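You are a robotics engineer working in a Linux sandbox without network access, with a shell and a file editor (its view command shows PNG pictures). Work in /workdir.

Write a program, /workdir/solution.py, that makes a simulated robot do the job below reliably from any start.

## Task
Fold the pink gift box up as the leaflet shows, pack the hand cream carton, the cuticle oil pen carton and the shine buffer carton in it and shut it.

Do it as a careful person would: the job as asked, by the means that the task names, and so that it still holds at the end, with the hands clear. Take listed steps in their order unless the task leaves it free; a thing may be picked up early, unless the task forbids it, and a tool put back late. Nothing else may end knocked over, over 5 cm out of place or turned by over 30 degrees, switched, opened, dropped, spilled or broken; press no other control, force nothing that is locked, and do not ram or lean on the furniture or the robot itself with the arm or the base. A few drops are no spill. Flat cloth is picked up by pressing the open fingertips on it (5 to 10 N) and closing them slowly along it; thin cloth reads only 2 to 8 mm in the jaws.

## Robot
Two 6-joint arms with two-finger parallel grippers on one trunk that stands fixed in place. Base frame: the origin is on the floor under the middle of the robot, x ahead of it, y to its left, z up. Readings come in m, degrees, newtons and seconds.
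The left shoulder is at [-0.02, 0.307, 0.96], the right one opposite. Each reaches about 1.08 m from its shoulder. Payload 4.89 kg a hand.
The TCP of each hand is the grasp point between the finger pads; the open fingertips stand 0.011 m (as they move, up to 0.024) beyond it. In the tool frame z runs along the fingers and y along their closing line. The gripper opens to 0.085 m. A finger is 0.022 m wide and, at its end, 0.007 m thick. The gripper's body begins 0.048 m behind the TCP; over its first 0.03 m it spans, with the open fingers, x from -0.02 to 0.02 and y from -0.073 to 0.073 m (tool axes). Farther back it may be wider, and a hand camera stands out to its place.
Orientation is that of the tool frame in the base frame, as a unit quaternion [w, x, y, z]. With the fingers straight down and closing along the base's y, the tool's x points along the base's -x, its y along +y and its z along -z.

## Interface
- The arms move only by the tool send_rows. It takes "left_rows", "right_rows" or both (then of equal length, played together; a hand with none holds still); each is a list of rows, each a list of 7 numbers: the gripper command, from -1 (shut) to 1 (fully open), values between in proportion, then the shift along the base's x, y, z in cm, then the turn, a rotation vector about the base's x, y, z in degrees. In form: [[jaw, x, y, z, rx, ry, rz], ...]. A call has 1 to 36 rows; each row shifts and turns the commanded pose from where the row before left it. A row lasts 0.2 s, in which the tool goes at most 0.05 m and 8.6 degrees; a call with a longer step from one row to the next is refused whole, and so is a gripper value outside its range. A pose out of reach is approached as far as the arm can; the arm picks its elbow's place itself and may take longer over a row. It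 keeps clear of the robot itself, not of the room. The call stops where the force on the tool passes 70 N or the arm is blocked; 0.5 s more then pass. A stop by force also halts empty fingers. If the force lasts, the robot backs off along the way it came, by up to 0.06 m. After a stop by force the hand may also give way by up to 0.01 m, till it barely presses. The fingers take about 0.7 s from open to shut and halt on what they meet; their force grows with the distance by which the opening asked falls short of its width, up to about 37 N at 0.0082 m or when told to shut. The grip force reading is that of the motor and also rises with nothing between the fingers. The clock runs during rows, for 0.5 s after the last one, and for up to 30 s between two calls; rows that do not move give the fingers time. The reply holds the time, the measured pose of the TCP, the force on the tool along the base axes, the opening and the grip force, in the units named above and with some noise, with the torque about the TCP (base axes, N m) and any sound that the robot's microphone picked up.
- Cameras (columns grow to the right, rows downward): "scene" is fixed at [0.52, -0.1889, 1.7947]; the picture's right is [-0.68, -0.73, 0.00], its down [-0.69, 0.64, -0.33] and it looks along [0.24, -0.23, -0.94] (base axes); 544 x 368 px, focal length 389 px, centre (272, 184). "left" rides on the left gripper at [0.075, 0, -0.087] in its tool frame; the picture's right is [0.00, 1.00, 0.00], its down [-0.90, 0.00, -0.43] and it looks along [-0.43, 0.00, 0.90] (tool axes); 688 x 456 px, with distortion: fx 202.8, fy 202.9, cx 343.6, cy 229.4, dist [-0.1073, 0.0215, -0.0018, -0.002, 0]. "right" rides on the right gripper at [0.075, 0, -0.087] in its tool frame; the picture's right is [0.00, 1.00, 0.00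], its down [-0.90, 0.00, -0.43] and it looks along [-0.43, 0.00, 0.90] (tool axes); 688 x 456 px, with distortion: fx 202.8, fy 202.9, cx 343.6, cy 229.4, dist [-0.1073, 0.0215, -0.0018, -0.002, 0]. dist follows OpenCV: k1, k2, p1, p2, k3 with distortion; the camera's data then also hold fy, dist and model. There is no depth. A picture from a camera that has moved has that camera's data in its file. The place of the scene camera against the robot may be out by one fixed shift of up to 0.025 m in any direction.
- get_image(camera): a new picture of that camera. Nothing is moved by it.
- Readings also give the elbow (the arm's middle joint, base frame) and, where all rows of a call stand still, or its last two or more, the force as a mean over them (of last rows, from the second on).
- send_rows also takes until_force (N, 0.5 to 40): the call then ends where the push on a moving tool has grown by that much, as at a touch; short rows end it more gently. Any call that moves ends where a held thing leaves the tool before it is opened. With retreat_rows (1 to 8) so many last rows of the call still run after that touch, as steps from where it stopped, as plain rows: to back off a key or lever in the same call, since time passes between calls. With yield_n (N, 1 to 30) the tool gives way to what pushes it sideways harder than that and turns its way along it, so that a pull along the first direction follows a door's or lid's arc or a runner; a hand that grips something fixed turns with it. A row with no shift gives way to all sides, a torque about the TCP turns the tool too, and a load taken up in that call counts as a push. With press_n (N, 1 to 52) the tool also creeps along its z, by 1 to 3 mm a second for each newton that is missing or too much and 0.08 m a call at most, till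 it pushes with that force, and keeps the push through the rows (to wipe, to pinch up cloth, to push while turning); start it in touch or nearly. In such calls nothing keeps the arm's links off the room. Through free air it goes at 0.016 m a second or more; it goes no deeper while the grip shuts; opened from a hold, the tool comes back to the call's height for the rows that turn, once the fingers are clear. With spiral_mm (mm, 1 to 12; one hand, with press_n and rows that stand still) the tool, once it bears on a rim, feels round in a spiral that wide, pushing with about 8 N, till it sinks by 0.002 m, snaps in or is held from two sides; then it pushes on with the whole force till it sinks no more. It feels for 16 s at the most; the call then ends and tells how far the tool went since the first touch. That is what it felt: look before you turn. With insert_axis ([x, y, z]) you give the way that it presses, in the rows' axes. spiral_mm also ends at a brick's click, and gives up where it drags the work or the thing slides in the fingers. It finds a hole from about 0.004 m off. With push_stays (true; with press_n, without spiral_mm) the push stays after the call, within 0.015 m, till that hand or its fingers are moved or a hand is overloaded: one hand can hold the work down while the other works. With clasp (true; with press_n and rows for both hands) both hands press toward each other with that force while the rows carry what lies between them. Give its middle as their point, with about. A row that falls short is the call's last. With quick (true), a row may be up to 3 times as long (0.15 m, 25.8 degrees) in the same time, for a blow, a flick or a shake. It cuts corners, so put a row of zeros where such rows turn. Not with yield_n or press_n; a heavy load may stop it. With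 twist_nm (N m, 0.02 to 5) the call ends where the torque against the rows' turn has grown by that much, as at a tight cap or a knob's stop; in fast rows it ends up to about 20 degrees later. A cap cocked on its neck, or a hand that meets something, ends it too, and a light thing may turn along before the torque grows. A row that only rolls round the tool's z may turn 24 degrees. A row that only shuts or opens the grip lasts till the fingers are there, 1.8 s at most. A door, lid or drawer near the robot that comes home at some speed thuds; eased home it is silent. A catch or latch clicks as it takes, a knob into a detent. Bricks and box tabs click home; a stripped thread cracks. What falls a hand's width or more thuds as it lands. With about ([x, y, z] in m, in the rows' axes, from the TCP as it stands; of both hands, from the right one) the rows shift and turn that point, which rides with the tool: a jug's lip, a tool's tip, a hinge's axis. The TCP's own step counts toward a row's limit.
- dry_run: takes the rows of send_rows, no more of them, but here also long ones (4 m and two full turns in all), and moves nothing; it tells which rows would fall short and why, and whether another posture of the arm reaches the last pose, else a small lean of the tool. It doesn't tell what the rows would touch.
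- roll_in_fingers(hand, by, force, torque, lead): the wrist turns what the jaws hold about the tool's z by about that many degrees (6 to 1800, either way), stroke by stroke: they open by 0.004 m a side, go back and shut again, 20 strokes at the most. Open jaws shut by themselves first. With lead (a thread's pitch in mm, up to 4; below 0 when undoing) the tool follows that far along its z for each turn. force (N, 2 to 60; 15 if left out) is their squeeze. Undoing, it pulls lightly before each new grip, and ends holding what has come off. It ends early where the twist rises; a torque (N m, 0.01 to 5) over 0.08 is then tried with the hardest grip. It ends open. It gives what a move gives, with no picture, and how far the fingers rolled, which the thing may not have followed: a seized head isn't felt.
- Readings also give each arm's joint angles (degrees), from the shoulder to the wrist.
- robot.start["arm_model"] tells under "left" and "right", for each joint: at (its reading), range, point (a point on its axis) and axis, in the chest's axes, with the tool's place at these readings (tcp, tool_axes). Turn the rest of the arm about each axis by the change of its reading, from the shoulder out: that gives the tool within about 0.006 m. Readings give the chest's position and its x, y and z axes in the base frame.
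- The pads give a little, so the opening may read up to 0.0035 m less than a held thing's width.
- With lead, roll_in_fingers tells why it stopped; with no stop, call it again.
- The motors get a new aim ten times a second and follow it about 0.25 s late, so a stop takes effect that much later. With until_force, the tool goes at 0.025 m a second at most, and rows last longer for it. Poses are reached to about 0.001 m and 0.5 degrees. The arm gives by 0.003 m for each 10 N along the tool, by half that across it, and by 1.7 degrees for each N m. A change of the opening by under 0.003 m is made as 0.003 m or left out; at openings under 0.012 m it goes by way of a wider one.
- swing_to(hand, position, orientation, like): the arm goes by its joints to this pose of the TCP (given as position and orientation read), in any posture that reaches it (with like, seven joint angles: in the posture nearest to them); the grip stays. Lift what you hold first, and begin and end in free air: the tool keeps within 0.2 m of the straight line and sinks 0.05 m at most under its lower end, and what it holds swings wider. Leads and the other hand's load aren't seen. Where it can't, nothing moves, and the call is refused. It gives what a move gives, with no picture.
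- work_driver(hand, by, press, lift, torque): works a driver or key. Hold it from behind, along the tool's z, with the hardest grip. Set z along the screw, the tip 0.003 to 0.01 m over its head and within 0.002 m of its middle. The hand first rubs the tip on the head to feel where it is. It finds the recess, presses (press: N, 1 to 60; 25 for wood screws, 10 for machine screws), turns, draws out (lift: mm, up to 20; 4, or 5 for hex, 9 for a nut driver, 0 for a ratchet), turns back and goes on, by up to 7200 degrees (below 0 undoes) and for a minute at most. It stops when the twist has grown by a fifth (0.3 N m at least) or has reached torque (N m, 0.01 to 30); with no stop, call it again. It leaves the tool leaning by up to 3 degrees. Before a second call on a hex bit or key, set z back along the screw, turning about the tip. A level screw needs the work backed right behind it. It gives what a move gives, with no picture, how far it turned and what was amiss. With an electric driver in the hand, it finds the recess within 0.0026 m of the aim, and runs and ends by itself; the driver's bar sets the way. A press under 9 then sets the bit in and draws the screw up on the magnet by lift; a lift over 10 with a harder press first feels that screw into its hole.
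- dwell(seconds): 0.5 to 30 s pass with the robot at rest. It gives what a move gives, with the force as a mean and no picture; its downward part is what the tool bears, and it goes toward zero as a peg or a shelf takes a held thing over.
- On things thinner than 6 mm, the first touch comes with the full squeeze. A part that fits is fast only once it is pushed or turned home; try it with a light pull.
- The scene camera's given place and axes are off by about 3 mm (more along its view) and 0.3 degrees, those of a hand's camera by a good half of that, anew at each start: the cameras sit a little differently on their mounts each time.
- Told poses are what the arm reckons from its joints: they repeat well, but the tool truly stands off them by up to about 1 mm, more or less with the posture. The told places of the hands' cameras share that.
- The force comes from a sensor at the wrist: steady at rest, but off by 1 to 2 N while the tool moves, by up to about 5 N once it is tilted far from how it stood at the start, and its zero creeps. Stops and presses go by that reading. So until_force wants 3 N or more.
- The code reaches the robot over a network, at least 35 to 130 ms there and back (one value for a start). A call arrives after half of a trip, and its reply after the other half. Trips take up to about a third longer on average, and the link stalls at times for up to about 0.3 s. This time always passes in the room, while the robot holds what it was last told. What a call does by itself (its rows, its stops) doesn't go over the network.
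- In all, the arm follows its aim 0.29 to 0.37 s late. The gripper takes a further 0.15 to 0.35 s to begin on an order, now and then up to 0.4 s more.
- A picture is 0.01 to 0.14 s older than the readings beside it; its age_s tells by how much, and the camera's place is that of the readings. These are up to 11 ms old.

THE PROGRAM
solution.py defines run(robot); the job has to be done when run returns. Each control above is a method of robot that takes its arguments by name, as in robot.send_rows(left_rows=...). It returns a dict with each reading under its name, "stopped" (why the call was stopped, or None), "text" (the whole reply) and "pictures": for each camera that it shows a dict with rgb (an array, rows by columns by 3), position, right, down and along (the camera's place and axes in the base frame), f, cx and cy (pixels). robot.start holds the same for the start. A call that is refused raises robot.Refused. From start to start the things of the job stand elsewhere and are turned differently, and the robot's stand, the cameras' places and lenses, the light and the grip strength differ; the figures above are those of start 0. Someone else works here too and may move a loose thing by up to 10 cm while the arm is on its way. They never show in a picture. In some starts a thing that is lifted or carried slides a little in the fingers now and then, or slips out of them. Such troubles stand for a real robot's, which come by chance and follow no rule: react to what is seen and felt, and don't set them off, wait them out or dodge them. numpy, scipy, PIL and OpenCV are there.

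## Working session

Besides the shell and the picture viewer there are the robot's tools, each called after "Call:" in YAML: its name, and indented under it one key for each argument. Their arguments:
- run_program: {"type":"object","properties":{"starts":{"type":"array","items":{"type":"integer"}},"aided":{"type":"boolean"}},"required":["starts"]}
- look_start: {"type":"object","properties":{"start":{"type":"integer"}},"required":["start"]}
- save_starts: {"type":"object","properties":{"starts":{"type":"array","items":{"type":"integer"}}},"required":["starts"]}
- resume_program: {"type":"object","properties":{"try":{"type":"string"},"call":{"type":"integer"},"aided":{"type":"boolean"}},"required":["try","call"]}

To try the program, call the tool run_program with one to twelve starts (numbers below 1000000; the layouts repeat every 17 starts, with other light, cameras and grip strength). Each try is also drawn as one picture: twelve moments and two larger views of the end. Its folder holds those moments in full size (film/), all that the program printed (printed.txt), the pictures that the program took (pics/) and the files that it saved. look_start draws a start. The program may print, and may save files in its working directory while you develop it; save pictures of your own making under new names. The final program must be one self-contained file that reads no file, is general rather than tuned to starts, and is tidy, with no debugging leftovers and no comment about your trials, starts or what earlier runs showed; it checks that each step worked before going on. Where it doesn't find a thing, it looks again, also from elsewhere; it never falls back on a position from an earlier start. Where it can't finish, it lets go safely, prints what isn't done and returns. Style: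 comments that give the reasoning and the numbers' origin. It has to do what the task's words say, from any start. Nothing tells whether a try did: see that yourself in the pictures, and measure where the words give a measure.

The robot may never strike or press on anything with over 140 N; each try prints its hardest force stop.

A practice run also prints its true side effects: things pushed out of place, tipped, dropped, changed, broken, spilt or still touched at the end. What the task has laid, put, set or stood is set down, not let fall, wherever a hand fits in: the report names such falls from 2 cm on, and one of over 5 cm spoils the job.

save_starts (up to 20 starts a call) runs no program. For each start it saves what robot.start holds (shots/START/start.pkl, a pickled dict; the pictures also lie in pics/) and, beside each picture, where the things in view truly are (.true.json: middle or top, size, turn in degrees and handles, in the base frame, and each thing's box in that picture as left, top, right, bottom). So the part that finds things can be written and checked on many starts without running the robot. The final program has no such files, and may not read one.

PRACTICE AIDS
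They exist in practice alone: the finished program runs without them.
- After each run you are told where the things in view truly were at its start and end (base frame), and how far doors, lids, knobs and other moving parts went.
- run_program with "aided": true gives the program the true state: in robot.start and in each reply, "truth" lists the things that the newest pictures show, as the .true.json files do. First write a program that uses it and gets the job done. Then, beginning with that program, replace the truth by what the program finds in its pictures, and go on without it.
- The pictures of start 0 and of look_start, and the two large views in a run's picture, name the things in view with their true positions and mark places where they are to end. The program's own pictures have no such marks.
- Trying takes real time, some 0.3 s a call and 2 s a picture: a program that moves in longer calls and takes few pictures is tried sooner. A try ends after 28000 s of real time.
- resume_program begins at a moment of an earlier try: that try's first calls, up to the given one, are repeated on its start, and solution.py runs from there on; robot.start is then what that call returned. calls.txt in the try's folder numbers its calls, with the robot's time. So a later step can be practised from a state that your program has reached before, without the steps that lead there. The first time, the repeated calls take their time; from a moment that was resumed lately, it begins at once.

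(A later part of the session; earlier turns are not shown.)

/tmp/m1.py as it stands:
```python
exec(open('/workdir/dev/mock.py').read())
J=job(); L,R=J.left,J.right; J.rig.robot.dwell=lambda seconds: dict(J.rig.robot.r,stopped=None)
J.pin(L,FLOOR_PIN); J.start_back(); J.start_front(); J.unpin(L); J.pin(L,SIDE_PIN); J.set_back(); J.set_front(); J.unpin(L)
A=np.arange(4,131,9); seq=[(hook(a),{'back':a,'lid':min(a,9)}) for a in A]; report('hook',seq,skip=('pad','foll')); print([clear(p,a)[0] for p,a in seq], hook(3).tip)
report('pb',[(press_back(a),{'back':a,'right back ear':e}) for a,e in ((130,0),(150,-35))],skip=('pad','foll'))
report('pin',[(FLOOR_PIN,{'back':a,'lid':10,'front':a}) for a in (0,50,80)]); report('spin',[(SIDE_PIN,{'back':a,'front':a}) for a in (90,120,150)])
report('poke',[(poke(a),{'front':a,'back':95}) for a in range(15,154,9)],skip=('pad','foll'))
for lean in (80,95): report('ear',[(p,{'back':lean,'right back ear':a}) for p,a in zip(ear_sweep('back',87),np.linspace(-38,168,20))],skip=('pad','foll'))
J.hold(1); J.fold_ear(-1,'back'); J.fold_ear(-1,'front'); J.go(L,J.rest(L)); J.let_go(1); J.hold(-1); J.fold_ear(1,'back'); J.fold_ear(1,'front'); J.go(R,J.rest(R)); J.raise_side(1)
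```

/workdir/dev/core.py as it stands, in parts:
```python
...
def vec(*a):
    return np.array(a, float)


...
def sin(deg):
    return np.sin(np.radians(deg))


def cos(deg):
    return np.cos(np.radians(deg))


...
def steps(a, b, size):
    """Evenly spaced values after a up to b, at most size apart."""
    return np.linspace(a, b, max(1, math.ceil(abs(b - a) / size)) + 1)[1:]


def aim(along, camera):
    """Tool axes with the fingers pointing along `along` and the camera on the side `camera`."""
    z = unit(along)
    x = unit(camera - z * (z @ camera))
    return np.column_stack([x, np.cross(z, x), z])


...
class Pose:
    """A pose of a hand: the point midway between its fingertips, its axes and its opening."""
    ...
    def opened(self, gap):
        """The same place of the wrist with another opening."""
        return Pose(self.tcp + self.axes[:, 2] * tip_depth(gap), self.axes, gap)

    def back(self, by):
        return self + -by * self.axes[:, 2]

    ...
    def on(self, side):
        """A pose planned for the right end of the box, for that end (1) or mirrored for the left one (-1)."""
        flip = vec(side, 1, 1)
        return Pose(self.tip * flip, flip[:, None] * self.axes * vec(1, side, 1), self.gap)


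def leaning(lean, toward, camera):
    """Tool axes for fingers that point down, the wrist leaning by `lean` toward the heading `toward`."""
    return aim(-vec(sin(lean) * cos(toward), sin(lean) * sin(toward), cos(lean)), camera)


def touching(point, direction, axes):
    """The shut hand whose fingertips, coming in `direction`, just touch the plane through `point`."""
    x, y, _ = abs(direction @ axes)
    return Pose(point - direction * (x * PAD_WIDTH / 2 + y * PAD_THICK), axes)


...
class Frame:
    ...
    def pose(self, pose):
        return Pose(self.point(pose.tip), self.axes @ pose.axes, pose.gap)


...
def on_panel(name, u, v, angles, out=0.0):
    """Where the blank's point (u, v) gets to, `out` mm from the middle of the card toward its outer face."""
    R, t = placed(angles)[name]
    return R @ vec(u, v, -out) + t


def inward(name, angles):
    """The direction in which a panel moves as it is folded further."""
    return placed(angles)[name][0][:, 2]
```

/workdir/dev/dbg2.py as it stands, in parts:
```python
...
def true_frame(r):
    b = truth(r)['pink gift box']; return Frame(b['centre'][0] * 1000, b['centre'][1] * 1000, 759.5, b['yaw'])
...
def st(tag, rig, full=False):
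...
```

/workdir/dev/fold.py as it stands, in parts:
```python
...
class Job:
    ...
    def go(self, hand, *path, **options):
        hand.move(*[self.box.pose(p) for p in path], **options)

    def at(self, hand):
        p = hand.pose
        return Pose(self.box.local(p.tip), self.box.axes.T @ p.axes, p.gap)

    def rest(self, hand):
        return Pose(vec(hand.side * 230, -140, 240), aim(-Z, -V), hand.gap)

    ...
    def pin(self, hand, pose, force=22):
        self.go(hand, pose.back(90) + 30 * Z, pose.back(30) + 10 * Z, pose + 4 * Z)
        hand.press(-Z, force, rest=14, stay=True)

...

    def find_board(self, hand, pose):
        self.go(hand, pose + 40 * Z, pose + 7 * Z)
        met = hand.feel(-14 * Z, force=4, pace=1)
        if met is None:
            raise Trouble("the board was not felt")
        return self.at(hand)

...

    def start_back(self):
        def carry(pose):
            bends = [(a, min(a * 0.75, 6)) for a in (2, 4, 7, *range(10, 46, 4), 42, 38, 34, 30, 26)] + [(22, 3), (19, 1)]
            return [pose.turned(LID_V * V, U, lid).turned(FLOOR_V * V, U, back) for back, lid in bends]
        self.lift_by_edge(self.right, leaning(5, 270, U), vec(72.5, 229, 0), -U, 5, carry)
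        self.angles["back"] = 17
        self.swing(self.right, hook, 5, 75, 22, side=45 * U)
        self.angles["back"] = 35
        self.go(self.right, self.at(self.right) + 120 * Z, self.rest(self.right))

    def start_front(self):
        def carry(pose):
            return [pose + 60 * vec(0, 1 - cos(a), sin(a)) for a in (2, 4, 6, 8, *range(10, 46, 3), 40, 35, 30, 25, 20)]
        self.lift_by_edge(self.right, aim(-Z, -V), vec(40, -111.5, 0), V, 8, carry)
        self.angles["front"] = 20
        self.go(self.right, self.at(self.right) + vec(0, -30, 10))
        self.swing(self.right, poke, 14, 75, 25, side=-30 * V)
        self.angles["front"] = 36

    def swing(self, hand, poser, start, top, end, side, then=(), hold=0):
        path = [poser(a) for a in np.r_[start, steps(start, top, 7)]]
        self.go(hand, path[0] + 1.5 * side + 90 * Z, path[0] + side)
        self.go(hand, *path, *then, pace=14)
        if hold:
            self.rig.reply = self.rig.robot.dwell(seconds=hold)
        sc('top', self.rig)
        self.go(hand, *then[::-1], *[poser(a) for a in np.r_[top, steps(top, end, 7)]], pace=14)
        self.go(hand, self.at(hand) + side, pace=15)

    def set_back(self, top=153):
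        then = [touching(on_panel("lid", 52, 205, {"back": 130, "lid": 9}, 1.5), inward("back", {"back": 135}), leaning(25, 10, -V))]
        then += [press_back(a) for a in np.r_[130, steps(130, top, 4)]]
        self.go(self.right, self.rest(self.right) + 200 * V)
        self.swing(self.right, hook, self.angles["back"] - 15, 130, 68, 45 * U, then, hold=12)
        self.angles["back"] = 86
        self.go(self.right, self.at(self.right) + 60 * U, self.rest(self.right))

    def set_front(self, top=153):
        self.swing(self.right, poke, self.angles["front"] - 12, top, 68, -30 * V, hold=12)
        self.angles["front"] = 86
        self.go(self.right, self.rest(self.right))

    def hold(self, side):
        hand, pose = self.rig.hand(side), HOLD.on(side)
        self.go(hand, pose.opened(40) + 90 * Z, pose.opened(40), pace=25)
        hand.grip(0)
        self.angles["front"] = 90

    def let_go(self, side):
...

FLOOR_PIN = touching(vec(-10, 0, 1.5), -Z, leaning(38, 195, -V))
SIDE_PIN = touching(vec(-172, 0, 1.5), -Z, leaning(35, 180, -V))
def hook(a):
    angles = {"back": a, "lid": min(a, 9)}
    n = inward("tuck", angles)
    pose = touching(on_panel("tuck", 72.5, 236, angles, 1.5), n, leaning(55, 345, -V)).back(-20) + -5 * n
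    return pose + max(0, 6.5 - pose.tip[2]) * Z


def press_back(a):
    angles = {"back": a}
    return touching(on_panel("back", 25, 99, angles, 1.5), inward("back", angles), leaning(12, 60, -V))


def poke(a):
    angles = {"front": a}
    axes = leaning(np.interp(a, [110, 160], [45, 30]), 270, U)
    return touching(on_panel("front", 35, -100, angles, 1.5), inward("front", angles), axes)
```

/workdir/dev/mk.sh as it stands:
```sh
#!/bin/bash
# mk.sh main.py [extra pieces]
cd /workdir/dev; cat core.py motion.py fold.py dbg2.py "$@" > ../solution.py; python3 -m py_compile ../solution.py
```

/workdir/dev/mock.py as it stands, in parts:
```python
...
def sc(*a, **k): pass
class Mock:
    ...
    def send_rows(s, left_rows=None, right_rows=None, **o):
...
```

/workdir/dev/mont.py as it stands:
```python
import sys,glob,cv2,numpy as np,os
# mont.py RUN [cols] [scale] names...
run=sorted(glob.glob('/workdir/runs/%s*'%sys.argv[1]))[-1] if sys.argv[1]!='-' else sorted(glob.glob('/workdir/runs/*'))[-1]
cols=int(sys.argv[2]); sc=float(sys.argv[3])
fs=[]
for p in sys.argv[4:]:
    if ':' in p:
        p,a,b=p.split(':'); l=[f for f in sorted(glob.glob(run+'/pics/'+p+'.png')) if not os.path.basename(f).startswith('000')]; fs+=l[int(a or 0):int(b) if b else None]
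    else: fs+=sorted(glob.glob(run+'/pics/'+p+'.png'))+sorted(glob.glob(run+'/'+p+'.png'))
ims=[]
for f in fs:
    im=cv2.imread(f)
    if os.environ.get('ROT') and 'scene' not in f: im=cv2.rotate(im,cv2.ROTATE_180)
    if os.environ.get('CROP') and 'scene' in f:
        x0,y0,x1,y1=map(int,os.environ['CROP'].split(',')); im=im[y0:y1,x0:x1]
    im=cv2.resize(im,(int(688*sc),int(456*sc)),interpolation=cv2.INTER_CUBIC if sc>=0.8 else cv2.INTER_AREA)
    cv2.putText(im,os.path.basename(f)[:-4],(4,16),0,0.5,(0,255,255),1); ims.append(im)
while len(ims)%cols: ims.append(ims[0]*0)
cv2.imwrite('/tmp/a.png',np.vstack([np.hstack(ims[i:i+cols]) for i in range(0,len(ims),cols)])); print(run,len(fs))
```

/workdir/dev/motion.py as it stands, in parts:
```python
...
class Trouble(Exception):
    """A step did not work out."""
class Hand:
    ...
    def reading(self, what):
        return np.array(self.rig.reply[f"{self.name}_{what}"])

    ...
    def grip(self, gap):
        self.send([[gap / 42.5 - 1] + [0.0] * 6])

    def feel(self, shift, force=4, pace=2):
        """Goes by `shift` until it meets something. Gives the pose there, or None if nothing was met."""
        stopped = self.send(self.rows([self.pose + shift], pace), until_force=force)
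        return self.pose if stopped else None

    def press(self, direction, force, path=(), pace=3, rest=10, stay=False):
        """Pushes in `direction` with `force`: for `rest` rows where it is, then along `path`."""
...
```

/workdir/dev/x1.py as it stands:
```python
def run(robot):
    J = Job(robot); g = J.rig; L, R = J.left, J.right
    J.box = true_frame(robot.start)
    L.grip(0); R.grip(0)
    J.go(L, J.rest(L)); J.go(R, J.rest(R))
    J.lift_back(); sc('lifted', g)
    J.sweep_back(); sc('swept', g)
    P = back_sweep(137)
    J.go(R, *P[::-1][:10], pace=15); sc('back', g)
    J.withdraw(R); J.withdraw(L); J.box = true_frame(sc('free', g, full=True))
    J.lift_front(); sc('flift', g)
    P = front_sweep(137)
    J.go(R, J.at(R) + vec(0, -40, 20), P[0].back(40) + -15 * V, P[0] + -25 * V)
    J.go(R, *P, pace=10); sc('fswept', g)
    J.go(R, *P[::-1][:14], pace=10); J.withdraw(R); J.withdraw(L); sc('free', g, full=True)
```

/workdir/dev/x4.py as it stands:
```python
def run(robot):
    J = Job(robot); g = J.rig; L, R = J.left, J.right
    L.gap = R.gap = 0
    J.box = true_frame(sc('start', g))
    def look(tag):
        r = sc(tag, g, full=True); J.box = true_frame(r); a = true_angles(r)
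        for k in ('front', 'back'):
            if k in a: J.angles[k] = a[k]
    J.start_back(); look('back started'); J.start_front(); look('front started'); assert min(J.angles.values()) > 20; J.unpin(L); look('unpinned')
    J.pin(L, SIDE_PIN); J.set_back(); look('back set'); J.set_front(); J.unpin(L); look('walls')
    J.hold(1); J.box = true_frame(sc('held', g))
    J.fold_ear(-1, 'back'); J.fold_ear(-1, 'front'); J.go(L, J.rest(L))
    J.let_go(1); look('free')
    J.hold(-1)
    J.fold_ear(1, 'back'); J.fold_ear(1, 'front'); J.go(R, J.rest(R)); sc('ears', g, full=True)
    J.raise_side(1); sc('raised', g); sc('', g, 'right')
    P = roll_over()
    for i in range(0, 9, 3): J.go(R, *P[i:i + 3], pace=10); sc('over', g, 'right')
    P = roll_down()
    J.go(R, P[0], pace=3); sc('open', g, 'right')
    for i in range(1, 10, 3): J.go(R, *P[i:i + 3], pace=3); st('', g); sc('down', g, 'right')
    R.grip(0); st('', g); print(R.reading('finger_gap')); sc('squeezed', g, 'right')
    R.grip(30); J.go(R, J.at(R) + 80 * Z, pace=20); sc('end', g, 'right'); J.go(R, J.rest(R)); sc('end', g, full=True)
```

View /tmp/a.png

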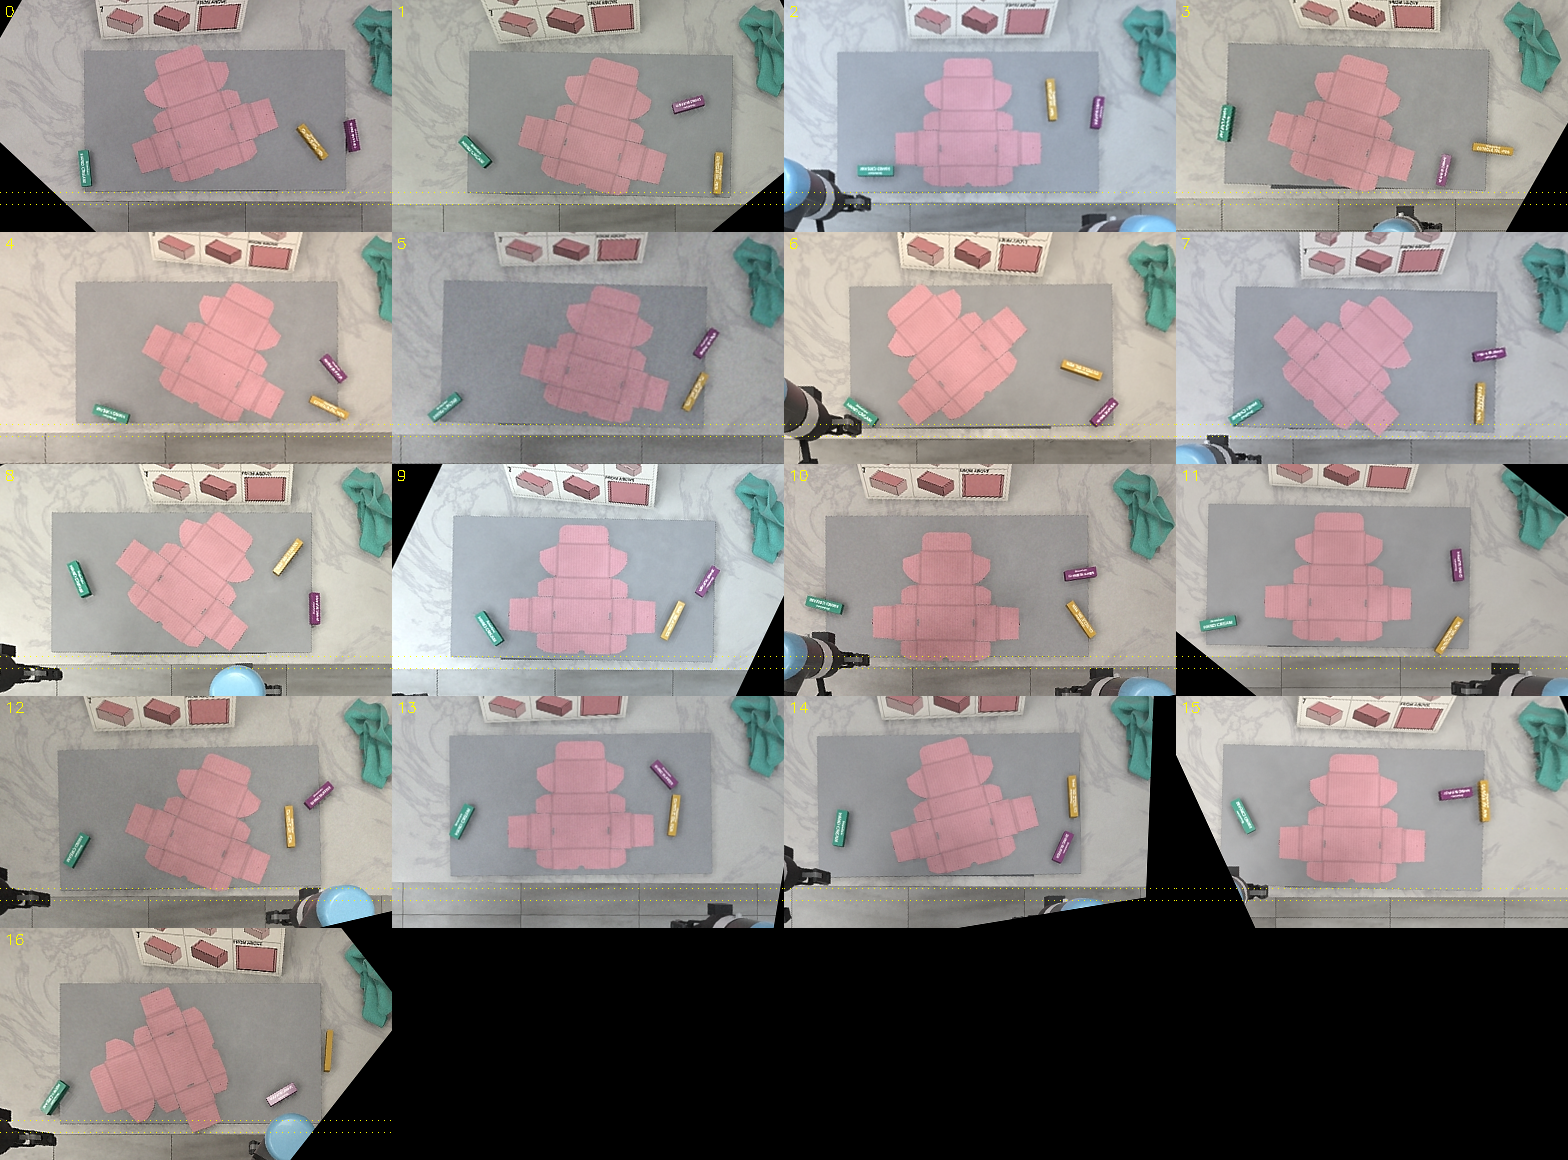

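```bash
cd /workdir && python3 - <<'E'
s=open('dev/fold.py').read()
a=s.index("    def find_board"); b=s.index("    def set_back")
s=s[:a]+'''    def start_back(self):
        self.pin(self.left, LEVER, 7)
        sc('lever', self.rig)
        under = hook(7)
        self.go(self.right, under + vec(110, 0, 90), under + 70 * U)
        self.go(self.right, under, pace=15)
        self.go(self.left, LEVER + 3 * Z, pace=1)
        self.go(self.left, LEVER + 50 * Z, pace=15)
        self.box = true_frame(sc('on hook', self.rig))
        self.pin(self.left, FLOOR_PIN, 35)
        self.swing(self.right, hook, 7, 75, 22)
        self.angles["back"] = 35
        self.go(self.right, self.at(self.right) + 50 * U, pace=15)
        self.go(self.right, self.at(self.right) + 120 * Z, self.rest(self.right))

    def start_front(self):
        hand, axes = self.right, aim(-Z, U)
        low = Pose(vec(40, -111.5 - 13, -6), axes)
        self.go(hand, low + 50 * Z)
        self.go(hand, low, pace=10)
        if hand.feel(self.box.axes @ (13 * V), force=3, pace=0.5) is None:
            raise Trouble("the front wall's edge was not felt")
        edge = Pose(self.at(hand).tip, axes)
        arc = [edge + 60 * vec(0, 1 - cos(a), sin(a)) for a in (*range(2, 46, 2), *range(41, 19, -3))]
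        hand.press(self.box.axes @ V, 12, [self.box.pose(p) for p in arc], rest=4)
        sc('lifted %s %s' % (edge.tip, self.at(hand).tip - arc[-1].tip), self.rig)
        self.go(hand, self.at(hand) + -30 * V, pace=10)
        self.angles["front"] = 20
        self.go(hand, poke(12) + -30 * V, pace=15)
        self.swing(hand, poke, 12, 75, 25)
        self.angles["front"] = 36
        self.go(hand, self.at(hand) + -30 * V, pace=15)

    def swing(self, hand, poser, start, top, end, then=(), hold=0):
        self.go(hand, *[poser(a) for a in np.r_[start, steps(start, top, 7)]], *then, pace=14)
        if hold:
            self.rig.reply = self.rig.robot.dwell(seconds=hold)
        sc('top', self.rig)
        self.go(hand, *then[::-1], *[poser(a) for a in np.r_[top, steps(top, end, 7)]], pace=14)

'''+s[b:]
a=s.index("    def set_back"); b=s.index("    def hold(")
s=s[:a]+'''    def set_back(self, top=153):
        hand, start = self.right, self.angles["back"] - 15
        then = [touching(on_panel("lid", 52, 205, {"back": 130, "lid": 9}, 1.5), inward("back", {"back": 135}), leaning(25, 10, -V))]
        then += [press_back(a) for a in np.r_[130, steps(130, top, 4)]]
        self.go(hand, self.rest(hand) + 200 * V, hook(start) + vec(70, 0, 90), hook(start) + 45 * U)
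        self.swing(hand, hook, start, 130, 68, then, hold=12)
        self.angles["back"] = 86
        self.go(hand, self.at(hand) + 100 * U, pace=19)
        self.go(hand, self.rest(hand))

    def set_front(self, top=153):
        hand, start = self.right, self.angles["front"] - 12
        self.go(hand, poke(start) + vec(0, -45, 90), poke(start) + -30 * V)
        self.swing(hand, poke, start, top, 68, hold=12)
        self.angles["front"] = 86
        self.go(hand, self.at(hand) + -30 * V, pace=15)
        self.go(hand, self.rest(hand))

'''+s[b:]
s=s.replace("""        self.go(hand, pose.back(90) + 30 * Z, pose.back(30) + 10 * Z, pose + 4 * Z)
        hand.press(-Z, force, rest=14, stay=True)""","""        self.go(hand, pose.back(60) + 50 * Z, pose + 25 * Z)
        self.go(hand, pose + 3 * Z, pace=6)
        hand.press(-Z, force, rest=18, stay=True)""")
s=s.replace("FLOOR_PIN =","LEVER = touching(vec(-30, -98, 1.5), -Z, leaning(20, 270, -U))\nFLOOR_PIN =")
s=s.replace("    return pose + max(0, 6.5 - pose.tip[2]) * Z","    return pose")
open('dev/fold.py','w').write(s)
s=open('dev/x4.py').read()
s=s.replace("    L.gap = R.gap = 0\n    J.box = true_frame(sc('start', g))\n","""    L.grip(0); R.grip(0)
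    J.box = true_frame(robot.start)
    J.go(L, J.rest(L)); J.go(R, J.rest(R))
    P = Pose(vec(190, 62, -0.7), aim(-Z, U))
    for h in (L, R): J.go(h, P.on(h.side) + 40 * Z); J.go(h, P.on(h.side), pace=10)
    rows = [h.rows([J.box.pose(P.on(h.side)) + vec(-24.5 + h.side * 3, 0, 0)], 0.8) for h in (L, R)]
    n = max(map(len, rows)); rows = [list((np.r_[-1, np.sum(r, 0)[1:] / n]).tolist() for _ in range(n)) for r in rows]
    g.reply = robot.send_rows(left_rows=rows[0], right_rows=rows[1])
    for h in (L, R): J.go(h, J.at(h) + 60 * Z, J.rest(h))
    J.box = true_frame(sc('start', g))
""")
open('dev/x4.py','w').write(s)
E
sed -i 's/J.pin(L,FLOOR_PIN); J.start_back/J.start_back/; s/^J=job()/true_frame=lambda r: J.box\nJ=job(716)/' /tmp/m1.py; cp /tmp/m1.py dev/m1.py; python3 dev/m1.py | head -8; dev/mk.sh x4.py; python3 -c "
exec(open('dev/check.py').read()); exec(open('dev/fold.py').read()); print(hook(7).tip, LEVER.tip)"
```

```text
R set_back:80 [box, 4.2, pad-1, front]
hook: body ((4.9), knuck1, tuck)@7 all ((-3.9), foll1, tuck)@0 low ((-3.4), coup-1)
[np.float64(-3.9), np.float64(-3.3), np.float64(-2.6), np.float64(-1.6), np.float64(-1.0), np.float64(-0.1), np.float64(1.3), np.float64(2.1), np.float64(2.8), np.float64(4.4), np.float64(5.2), np.float64(4.7), np.float64(2.8), np.float64(1.5), np.float64(-0.5)] [ 56.6751977  240.79037507  -7.83621718]
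pb: body ((23.5), cam, tuck)@0 all ((0.2), pad-1, back)@0 low ((63.7), knuck-1)
pin: body ((2.7), foll1, floor)@0 all ((0.6), pad1, floor)@0 low ((23.1), knuck1)
spin: body ((2.5), foll1, left inner)@0 all ((0.4), pad1, left inner)@0 low ((25.5), knuck1)
poke: body ((22.2), knuck-1, front)@1 all ((-5.1), pad-1, front)@1 low ((15.8), knuck1)
ear: body ((9.5), coup1, right wing)@0 all ((-5.1), pad1, right back ear)@2 low ((14.5), coup-1)
[ 56.6751977  239.36580613  12.80992828] [-30.         -98.           3.96254503]
```

Call:
run_program:
  starts: [10]
  aided: true

```text
start 10: the program crashed; ended at 101 s after 43 calls; force stops 0; side effects: gift is still touched; picture: runs/026_start10/film.png
truly, at the start (base frame, m): pink gift box middle [0.734, -0.215, 0.759], turned -91.0 degrees; hand cream carton middle [0.786, 0.14, 0.767], turned 76.0 degrees; pink gift box inside top [0.738, -0.215, 0.761], turned -91.0 degrees; cuticle oil pen carton middle [0.742, -0.612, 0.766], turned 35.0 degrees; shine buffer carton middle [0.876, -0.611, 0.766], turned -82.0 degrees; pink gift box left front ear middle [0.655, -0.107, 0.759], turned to -0.0 degrees (shut 90.0, open 0.0); pink gift box left inner wall middle [0.737, -0.029, 0.759], turned to -0.0 degrees (shut 90.0, open 0.0); pink gift box left wall top middle [0.737, -0.062, 0.759], turned to -0.0 degrees (shut 90.0, open 0.0); pink gift box left outer wall middle [0.736, -0.096, 0.759], turned to 0.0 degrees (shut 90.0, open 0.0); pink gift box front wall middle [0.653, -0.214, 0.759], turned to 0.0 degrees (shut 90.0, open 0.0); pink gift box left back ear middle [0.816, -0.109, 0.759], turned to 0.0 degrees (shut 90.0, open 0.0); pink gift box right inner wall middle [0.732, -0.401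, 0.759], turned to -0.0 degrees (shut 90.0, open 0.0); pink gift box right front ear middle [0.652, -0.322, 0.759], turned to -0.0 degrees (shut 90.0, open 0.0); pink gift box right wall top middle [0.732, -0.368, 0.759], turned to -0.0 degrees (shut 90.0, open 0.0); pink gift box right outer wall middle [0.733, -0.334, 0.759], turned to 0.0 degrees (shut 90.0, open 0.0); pink gift box back wall middle [0.817, -0.216, 0.759], turned to -0.0 degrees (shut 90.0, open 0.0)
truly, at the end (base frame, m): pink gift box middle [0.729, -0.214, 0.759], turned -85.0 degrees; hand cream carton middle [0.787, 0.14, 0.767], turned 76.0 degrees; pink gift box inside top [0.733, -0.214, 0.761], turned -85.0 degrees; cuticle oil pen carton middle [0.742, -0.612, 0.766], turned 35.0 degrees; shine buffer carton middle [0.876, -0.611, 0.766], turned -82.0 degrees; pink gift box front wall middle [0.649, -0.22, 0.767], turned to 13.8 degrees (shut 90.0, open 0.0); pink gift box back wall middle [0.807, -0.208, 0.776], turned to 32.1 degrees (shut 90.0, open 0.0); pink gift box left outer wall middle [0.72, -0.095, 0.76], turned to 0.2 degrees (shut 90.0, open 0.0); pink gift box right front ear middle [0.658, -0.327, 0.766], turned to 0.0 degrees (shut 90.0, open 0.0); pink gift box left front ear middle [0.641, -0.113, 0.766], turned to 0.0 degrees (shut 90.0, open 0.0); pink gift box left back ear middle [0.797, -0.101, 0.775], turned to 0.0 degrees (shut 90.0, open 0.0); pink gift box left wall top middle [0.717, -0.062, 0.76], turned to -0.0 degrees (shut 90.0, open 0.0); gift board middle [0.844, -0.248, 0.754], turned -90.0 degrees; pink gift box right outer wall middle [0.739, -0.333, 0.759], turned to 0.2 degrees (shut 90.0, open 0.0); pink gift box right back ear middle [0.814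, -0.315, 0.775], turned to 0.0 degrees (shut 90.0, open 0.0); pink gift box lid middle [0.874, -0.202, 0.819], turned to 0.6 degrees (shut 90.0, open 0.0)
truly, parts that move: pink gift box left front ear turns from 90 (shut) to 0 (open) degrees: -0 at the start, -0 to -0 on the way, 0 at the end; pink gift box left inner wall turns from 90 (shut) to 0 (open) degrees: -0 at the start, -0 to -0 on the way, 0 at the end; pink gift box left wall top turns from 90 (shut) to 0 (open) degrees: -0 at the start, -0 to -0 on the way, -0 at the end; pink gift box left outer wall turns from 90 (shut) to 0 (open) degrees: 0 at the start, 0 to 0.2 on the way, 0.2 at the end; pink gift box front wall turns from 90 (shut) to 0 (open) degrees: 0 at the start, -3.2 to 61.1 on the way, 13.8 at the end; pink gift box left back ear turns from 90 (shut) to 0 (open) degrees: 0 at the start, 0 to 0 on the way, 0 at the end; pink gift box right inner wall turns from 90 (shut) to 0 (open) degrees: -0 at the start, -0 to -0 on the way, 0 at the end; pink gift box right front ear turns from 90 (shut) to 0 (open) degrees: -0 at the start, -0 to -0 on the way, 0 at the end
start L0,0,0 R0,-0,0 724,-217,759/-89 t0 
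lever L-1,1,6 R1,-0,0 720,-217,785/-89 t15 F=-3 
on hook L-1,0,-1 R2,-2,0 723,-217,771/-88 t7 F=-1 
top L-6,2,36 R2,-1,1 725,-215,759/-87 t0 F=1 B=73 LID=10 T=1 
back started L-4,2,35 R1,0,0 725,-215,759/-87 t0 F=1 B=33 LID=1 
lifted [  39.8 -123.8   -6.7] [ 0.5 63.9 -0. ] L-4,1,35 R0,-0,-0 F=8 
top L2,2,33 R-15,-4,18 728,-214,759/-86 t0 F=61 
front started L1,2,36 R-0,-1,-2 729,-214,759/-85 t0 F=14 B=32 
Traceback (most recent call last):
  File "solution.py", line 487, in run
    J.start_back(); look('back started'); J.start_front(); look('front started'); assert min(J.angles.values()) > 20; J.unpin(L); look('unpinned')
                                                                                         ^^^^^^^^^^^^^^^^^^^^^^^^^^^
AssertionError
```

```bash
cd /workdir && grep -n "" runs/026_start10/calls.txt | sed -n '26,34p' && python3 - <<'E'
s=open('dev/fold.py').read()
a=s.index("    def start_front"); b=s.index("    def swing")
s=s[:a]+'''    def start_front(self):
        hand, axes = self.right, aim(-Z, -V)
        low = Pose(vec(40, -111.5 - 17, -6.5), axes)
        self.go(hand, low + 50 * Z)
        self.go(hand, low, pace=10)
        if hand.feel(self.box.axes @ (13 * V), force=3, pace=0.5) is None:
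            raise Trouble("the front wall's edge was not felt")
        edge = Pose(self.at(hand).tip, axes)
        def at(a):
            return edge + 60 * vec(0, 1 - cos(a), sin(a))
        hand.press(self.box.axes @ V, 11, [self.box.pose(at(a)) for a in range(2, 42, 2)], rest=4)
        sc('lifted %s %s' % (edge.tip, self.at(hand).tip - at(40).tip), self.rig)
        self.go(hand, at(75) + -8 * Z, pace=8)
        sc('top', self.rig)
        self.go(hand, at(40) + -4 * Z, at(20) + -10 * V, pace=8)
        self.angles["front"] = 36

'''+s[b:]
open('dev/fold.py','w').write(s)
s=open('dev/x4.py').read()
a=s.index("    L.grip(0)"); b=s.index("    def look")
s=s[:a]+"    L.gap = R.gap = 0\n"+s[b:]
s=s.replace("J.start_back(); look(","look(")
open('dev/x6.py','w').write(s)
E
dev/mk.sh x6.py
```

```text
26:26 65.3 s get_image
27:27 69.4 s send_rows
28:28 71.0 s send_rows
29:29 74.3 s send_rows
30:30 74.3 s get_image
31:31 77.4 s send_rows
32:32 79.4 s send_rows
33:33 80.9 s send_rows
34:34 88.8 s send_rows
```

Call:
resume_program:
  try: "026_start10"
  call: 30
  aided: true

```text
start 10: the program ran to its end; ended at 295 s after 99 calls; force stops 0; side effects: gift front is still touched; picture: runs/027_start10/film.png
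truly, at the start (base frame, m): pink gift box middle [0.734, -0.215, 0.759], turned -91.0 degrees; hand cream carton middle [0.786, 0.14, 0.767], turned 76.0 degrees; pink gift box inside top [0.738, -0.215, 0.761], turned -91.0 degrees; cuticle oil pen carton middle [0.742, -0.612, 0.766], turned 35.0 degrees; shine buffer carton middle [0.876, -0.611, 0.766], turned -82.0 degrees; pink gift box left front ear middle [0.655, -0.107, 0.759], turned to -0.0 degrees (shut 90.0, open 0.0); pink gift box left inner wall middle [0.737, -0.029, 0.759], turned to -0.0 degrees (shut 90.0, open 0.0); pink gift box left wall top middle [0.737, -0.062, 0.759], turned to -0.0 degrees (shut 90.0, open 0.0); pink gift box left outer wall middle [0.736, -0.096, 0.759], turned to 0.0 degrees (shut 90.0, open 0.0); pink gift box front wall middle [0.653, -0.214, 0.759], turned to 0.0 degrees (shut 90.0, open 0.0); pink gift box left back ear middle [0.816, -0.109, 0.759], turned to 0.0 degrees (shut 90.0, open 0.0); pink gift box right inner wall middle [0.732, -0.401, 0.759], turned to -0.0 degrees (shut 90.0, open 0.0); pink gift box right front ear middle [0.652, -0.322, 0.759], turned to -0.0 degrees (shut 90.0, open 0.0); pink gift box right wall top middle [0.732, -0.368, 0.759], turned to -0.0 degrees (shut 90.0, open 0.0); pink gift box right outer wall middle [0.733, -0.334, 0.759], turned to 0.0 degrees (shut 90.0, open 0.0); pink gift box back wall middle [0.817, -0.216, 0.759], turned to -0.0 degrees (shut 90.0, open 0.0)
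truly, at the end (base frame, m): pink gift box middle [0.729, -0.215, 0.76], turned -86.0 degrees; hand cream carton middle [0.787, 0.14, 0.767], turned 76.0 degrees; pink gift box inside top [0.733, -0.215, 0.762], turned -86.0 degrees; cuticle oil pen carton middle [0.742, -0.612, 0.766], turned 35.0 degrees; shine buffer carton middle [0.876, -0.611, 0.766], turned -82.0 degrees; pink gift box left front ear middle [0.695, -0.131, 0.79], turned to 87.0 degrees (shut 90.0, open 0.0); pink gift box front wall middle [0.678, -0.219, 0.791], turned to 89.3 degrees (shut 90.0, open 0.0); pink gift box left outer wall middle [0.722, -0.097, 0.76], turned to 0.3 degrees (shut 90.0, open 0.0); pink gift box left back ear middle [0.76, -0.124, 0.793], turned to 79.7 degrees (shut 90.0, open 0.0); pink gift box left wall top middle [0.719, -0.063, 0.76], turned to 0.8 degrees (shut 90.0, open 0.0); pink gift box back wall middle [0.788, -0.212, 0.789], turned to 76.8 degrees (shut 90.0, open 0.0); pink gift box right front ear middle [0.706, -0.304, 0.79], turned to 85.7 degrees (shut 90.0, open 0.0); pink gift box left lid wing middle [0.801, -0.111, 0.867], turned to 0.0 degrees (shut 90.0, open 0.0); pink gift box left inner wall middle [0.717, -0.03, 0.762], turned to 1.0 degrees (shut 90.0, open 0.0); pink gift box lid middle [0.807, -0.21, 0.867], turned to 0.0 degrees (shut 90.0, open 0.0); pink gift box right inner wall middle [0.736, -0.314, 0.825], turned to 67.9 degrees (shut 90.0, open 0.0)
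truly, parts that move: pink gift box left front ear turns from 90 (shut) to 0 (open) degrees: -0 at the start, -11.1 to 167.1 on the way, 87 at the end; pink gift box left inner wall turns from 90 (shut) to 0 (open) degrees: -0 at the start, -0 to 1.2 on the way, 1 at the end; pink gift box left wall top turns from 90 (shut) to 0 (open) degrees: -0 at the start, -0.3 to 0.9 on the way, 0.8 at the end; pink gift box left outer wall turns from 90 (shut) to 0 (open) degrees: 0 at the start, -1.5 to 0.3 on the way, 0.3 at the end; pink gift box front wall turns from 90 (shut) to 0 (open) degrees: 0 at the start, -3.2 to 141.8 on the way, 89.3 at the end; pink gift box left back ear turns from 90 (shut) to 0 (open) degrees: 0 at the start, -25.9 to 154 on the way, 79.7 at the end; pink gift box right inner wall turns from 90 (shut) to 0 (open) degrees: -0 at the start, -0 to 121.2 on the way, 67.9 at the end; pink gift box right front ear turns from 90 (shut) to 0 (open) degrees: -0 at the start, -11.1 to 164.2 on the way, 85.7 at the end
back started L-4,2,35 R1,0,0 725,-215,759/-87 t0 F=1 B=33 
lifted [  40.4 -123.3   -6.9] [ 0.3 -0.6 -0.7] L-4,2,35 R-6,1,-1 726,-215,759/-87 t0 F=39 
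top L-4,2,35 R-3,0,0 F=76 
front started L-4,2,35 R0,0,-0 726,-215,759/-87 t0 F=37 B=33 
unpinned L-0,0,-0 R0,-0,-1 726,-215,759/-87 t0 F=37 B=33 
top L-3,-1,20 R5,0,6 725,-215,759/-87 t0 B=147 LID=1 lbe=-26 rbe=-26 
back set L-2,-0,22 R1,-0,-0 725,-215,759/-87 t0 F=37 B=87 LID=2 T=1 lbe=-12 
top L0,-2,21 R-3,0,6 731,-215,759/-86 t0 F=142 lfe=-11 rfe=-11 rbe=-12 
walls L-0,-0,0 R0,-0,-0 731,-215,759/-86 t0 T=1 lfe=-1 rfe=-1 
held L0,-0,-0 R1,0,1 730,-216,760/-86 t0 F=90 B=86 
ear L-2,-1,-1 R1,-2,1 731,-216,762/-86 t2 B=75 LID=0 lbe=154 lo=-2 li=1 ro=2 
ear L1,0,0 R-0,-2,1 730,-216,762/-86 t1 lfe=167 lbe=80 
free L-0,-1,-0 R0,0,-0 730,-216,759/-86 t0 lfe=87 lbe=80 lo=0 
ear L0,-1,0 R0,-2,1 729,-215,760/-86 t1 rbe=153 ro=0 
ear L-1,-1,-0 R2,-1,0 rfe=164 rbe=79 
ears L-0,-1,-1 R-0,0,-0 729,-215,760/-86 t1 F=89 B=74 lfe=87 rfe=86 lbe=80 rbe=79 
under L-0,-1,-1 R2,-2,0 732,-215,779/-86 t22 F=68 ro=4 rt=2 ri=1 
raised L-1,-0,-0 R1,-3,1 729,-215,760/-86 t1 F=89 rfe=89 rbe=87 ro=83 rt=7 ri=6 
 L-1,-0,-0 R1,-3,1  
over L-1,1,-0 R2,-2,1 rfe=90 rbe=90 ro=90 rt=15 ri=13 
over L0,0,-0 R0,-3,2 730,-215,760/-86 t1 rbe=92 rt=43 ri=16 
over L-1,-1,-2 R0,-1,3 730,-215,760/-86 t0 rbe=97 rt=67 ri=26 
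open L-1,-2,-1 R0,1,2 729,-215,760/-86 t0 rfe=89 rbe=87 ro=83 rt=76 ri=24 
 L-1,-2,-2 R0,-0,2 rbe=89 ro=86 rt=60 ri=63 
down L-1,-2,-2 R0,-0,2  
 L-1,-2,-1 R-0,1,1 rbe=90 ro=89 rt=61 ri=88 
down L-1,-2,-1 R-0,1,1  
 L0,-4,-3 R0,5,7 729,-216,760/-86 t0 B=76 rt=59 ri=115 
down L0,-4,-3 R0,5,7  
 L1,-3,-3 R-1,1,5 730,-216,760/-86 t0 ro=90 ri=121 
0.0092
squeezed L1,-3,-3 R-1,1,5  
end L-0,-2,-0 R0,0,-0 729,-215,760/-86 t1 rfe=86 rbe=79 ro=51 rt=40 ri=68 
end L-1,-1,-1 R0,0,0 729,-215,760/-86 t1 F=89 B=77 lfe=87 rfe=86 lbe=80 ri=68
```

```bash
cd /workdir
tail -22 runs/027_start10/calls.txt | tr '\n' ';'; ROT=1 python3 dev/mont.py 027 3 0.7 '*right:-9:' 
```

```text
108 271.6 s get_image;109 273.6 s send_rows;110 273.6 s get_image;111 275.1 s send_rows;112 275.2 s get_image;113 276.5 s send_rows;114 276.6 s get_image;115 279.3 s send_rows;116 279.3 s get_image;117 281.7 s send_rows;118 281.7 s get_image;119 284.3 s send_rows;120 284.4 s get_image;121 287.2 s send_rows;122 287.2 s get_image;123 289.2 s send_rows;124 289.3 s get_image;125 291.0 s send_rows;126 292.6 s send_rows;127 292.6 s get_image;128 294.7 s send_rows;129 294.8 s get_image;/workdir/runs/027_start10 9
```

View /tmp/a.png

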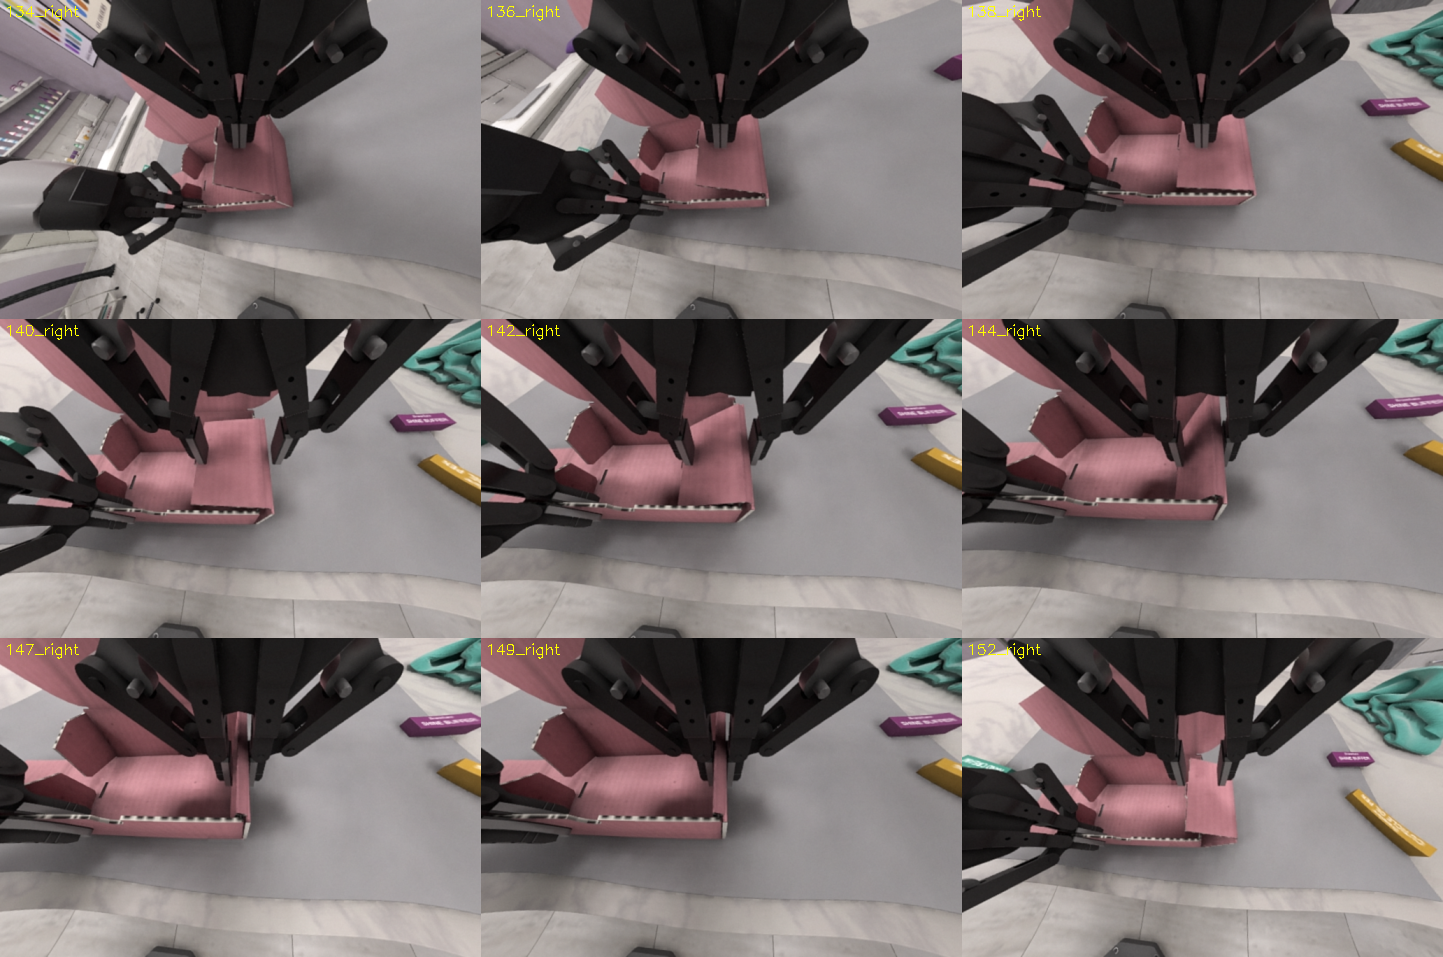

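```bash
cd /workdir && cat > dev/x7.py <<'E'

def run(robot):
    J = Job(robot); g = J.rig; L, R = J.left, J.right
    L.gap = R.gap = 0
    J.box = true_frame(sc('start', g, 'right', full=True))
    def S(tag):
        st(tag, g); sc('  z %.1f gap %.1f' % (J.at(R).tip[2], R.reading('finger_gap') * 1000), g, 'right')
    for f in (8, 16, 30, 45):
        R.press(-Z, f, rest=8, stay=True); S('press %d' % f)
    print(g.reply['text'])
    J.go(R, J.at(R) + 1.5 * Z); R.grip(16); S('open'); R.grip(0); S('shut')
    L.grip(40); J.go(L, J.at(L) + 70 * Z, pace=20); J.go(L, J.rest(L).opened(0)); S('L free')
    def P(a): return touching(on_panel("back", -55, 100, {"back": a}, 1.5), inward("back", {"back": a}), leaning(60, 170, -V))
    J.go(L, P(65) + vec(-120, 0, 100), P(65) + -100 * U, P(65)); 
    for a in (80, 86, 92, 98):
        J.go(L, P(a), pace=5); S('back %d' % a)
    R.grip(16); S('open'); R.grip(0); S('shut')
    R.press(-Z, 30, rest=12, stay=True); S('press')
    J.go(R, J.at(R) + 1.5 * Z); R.grip(30); S('released')
E
dev/mk.sh x7.py
```

```text
(no output)
```

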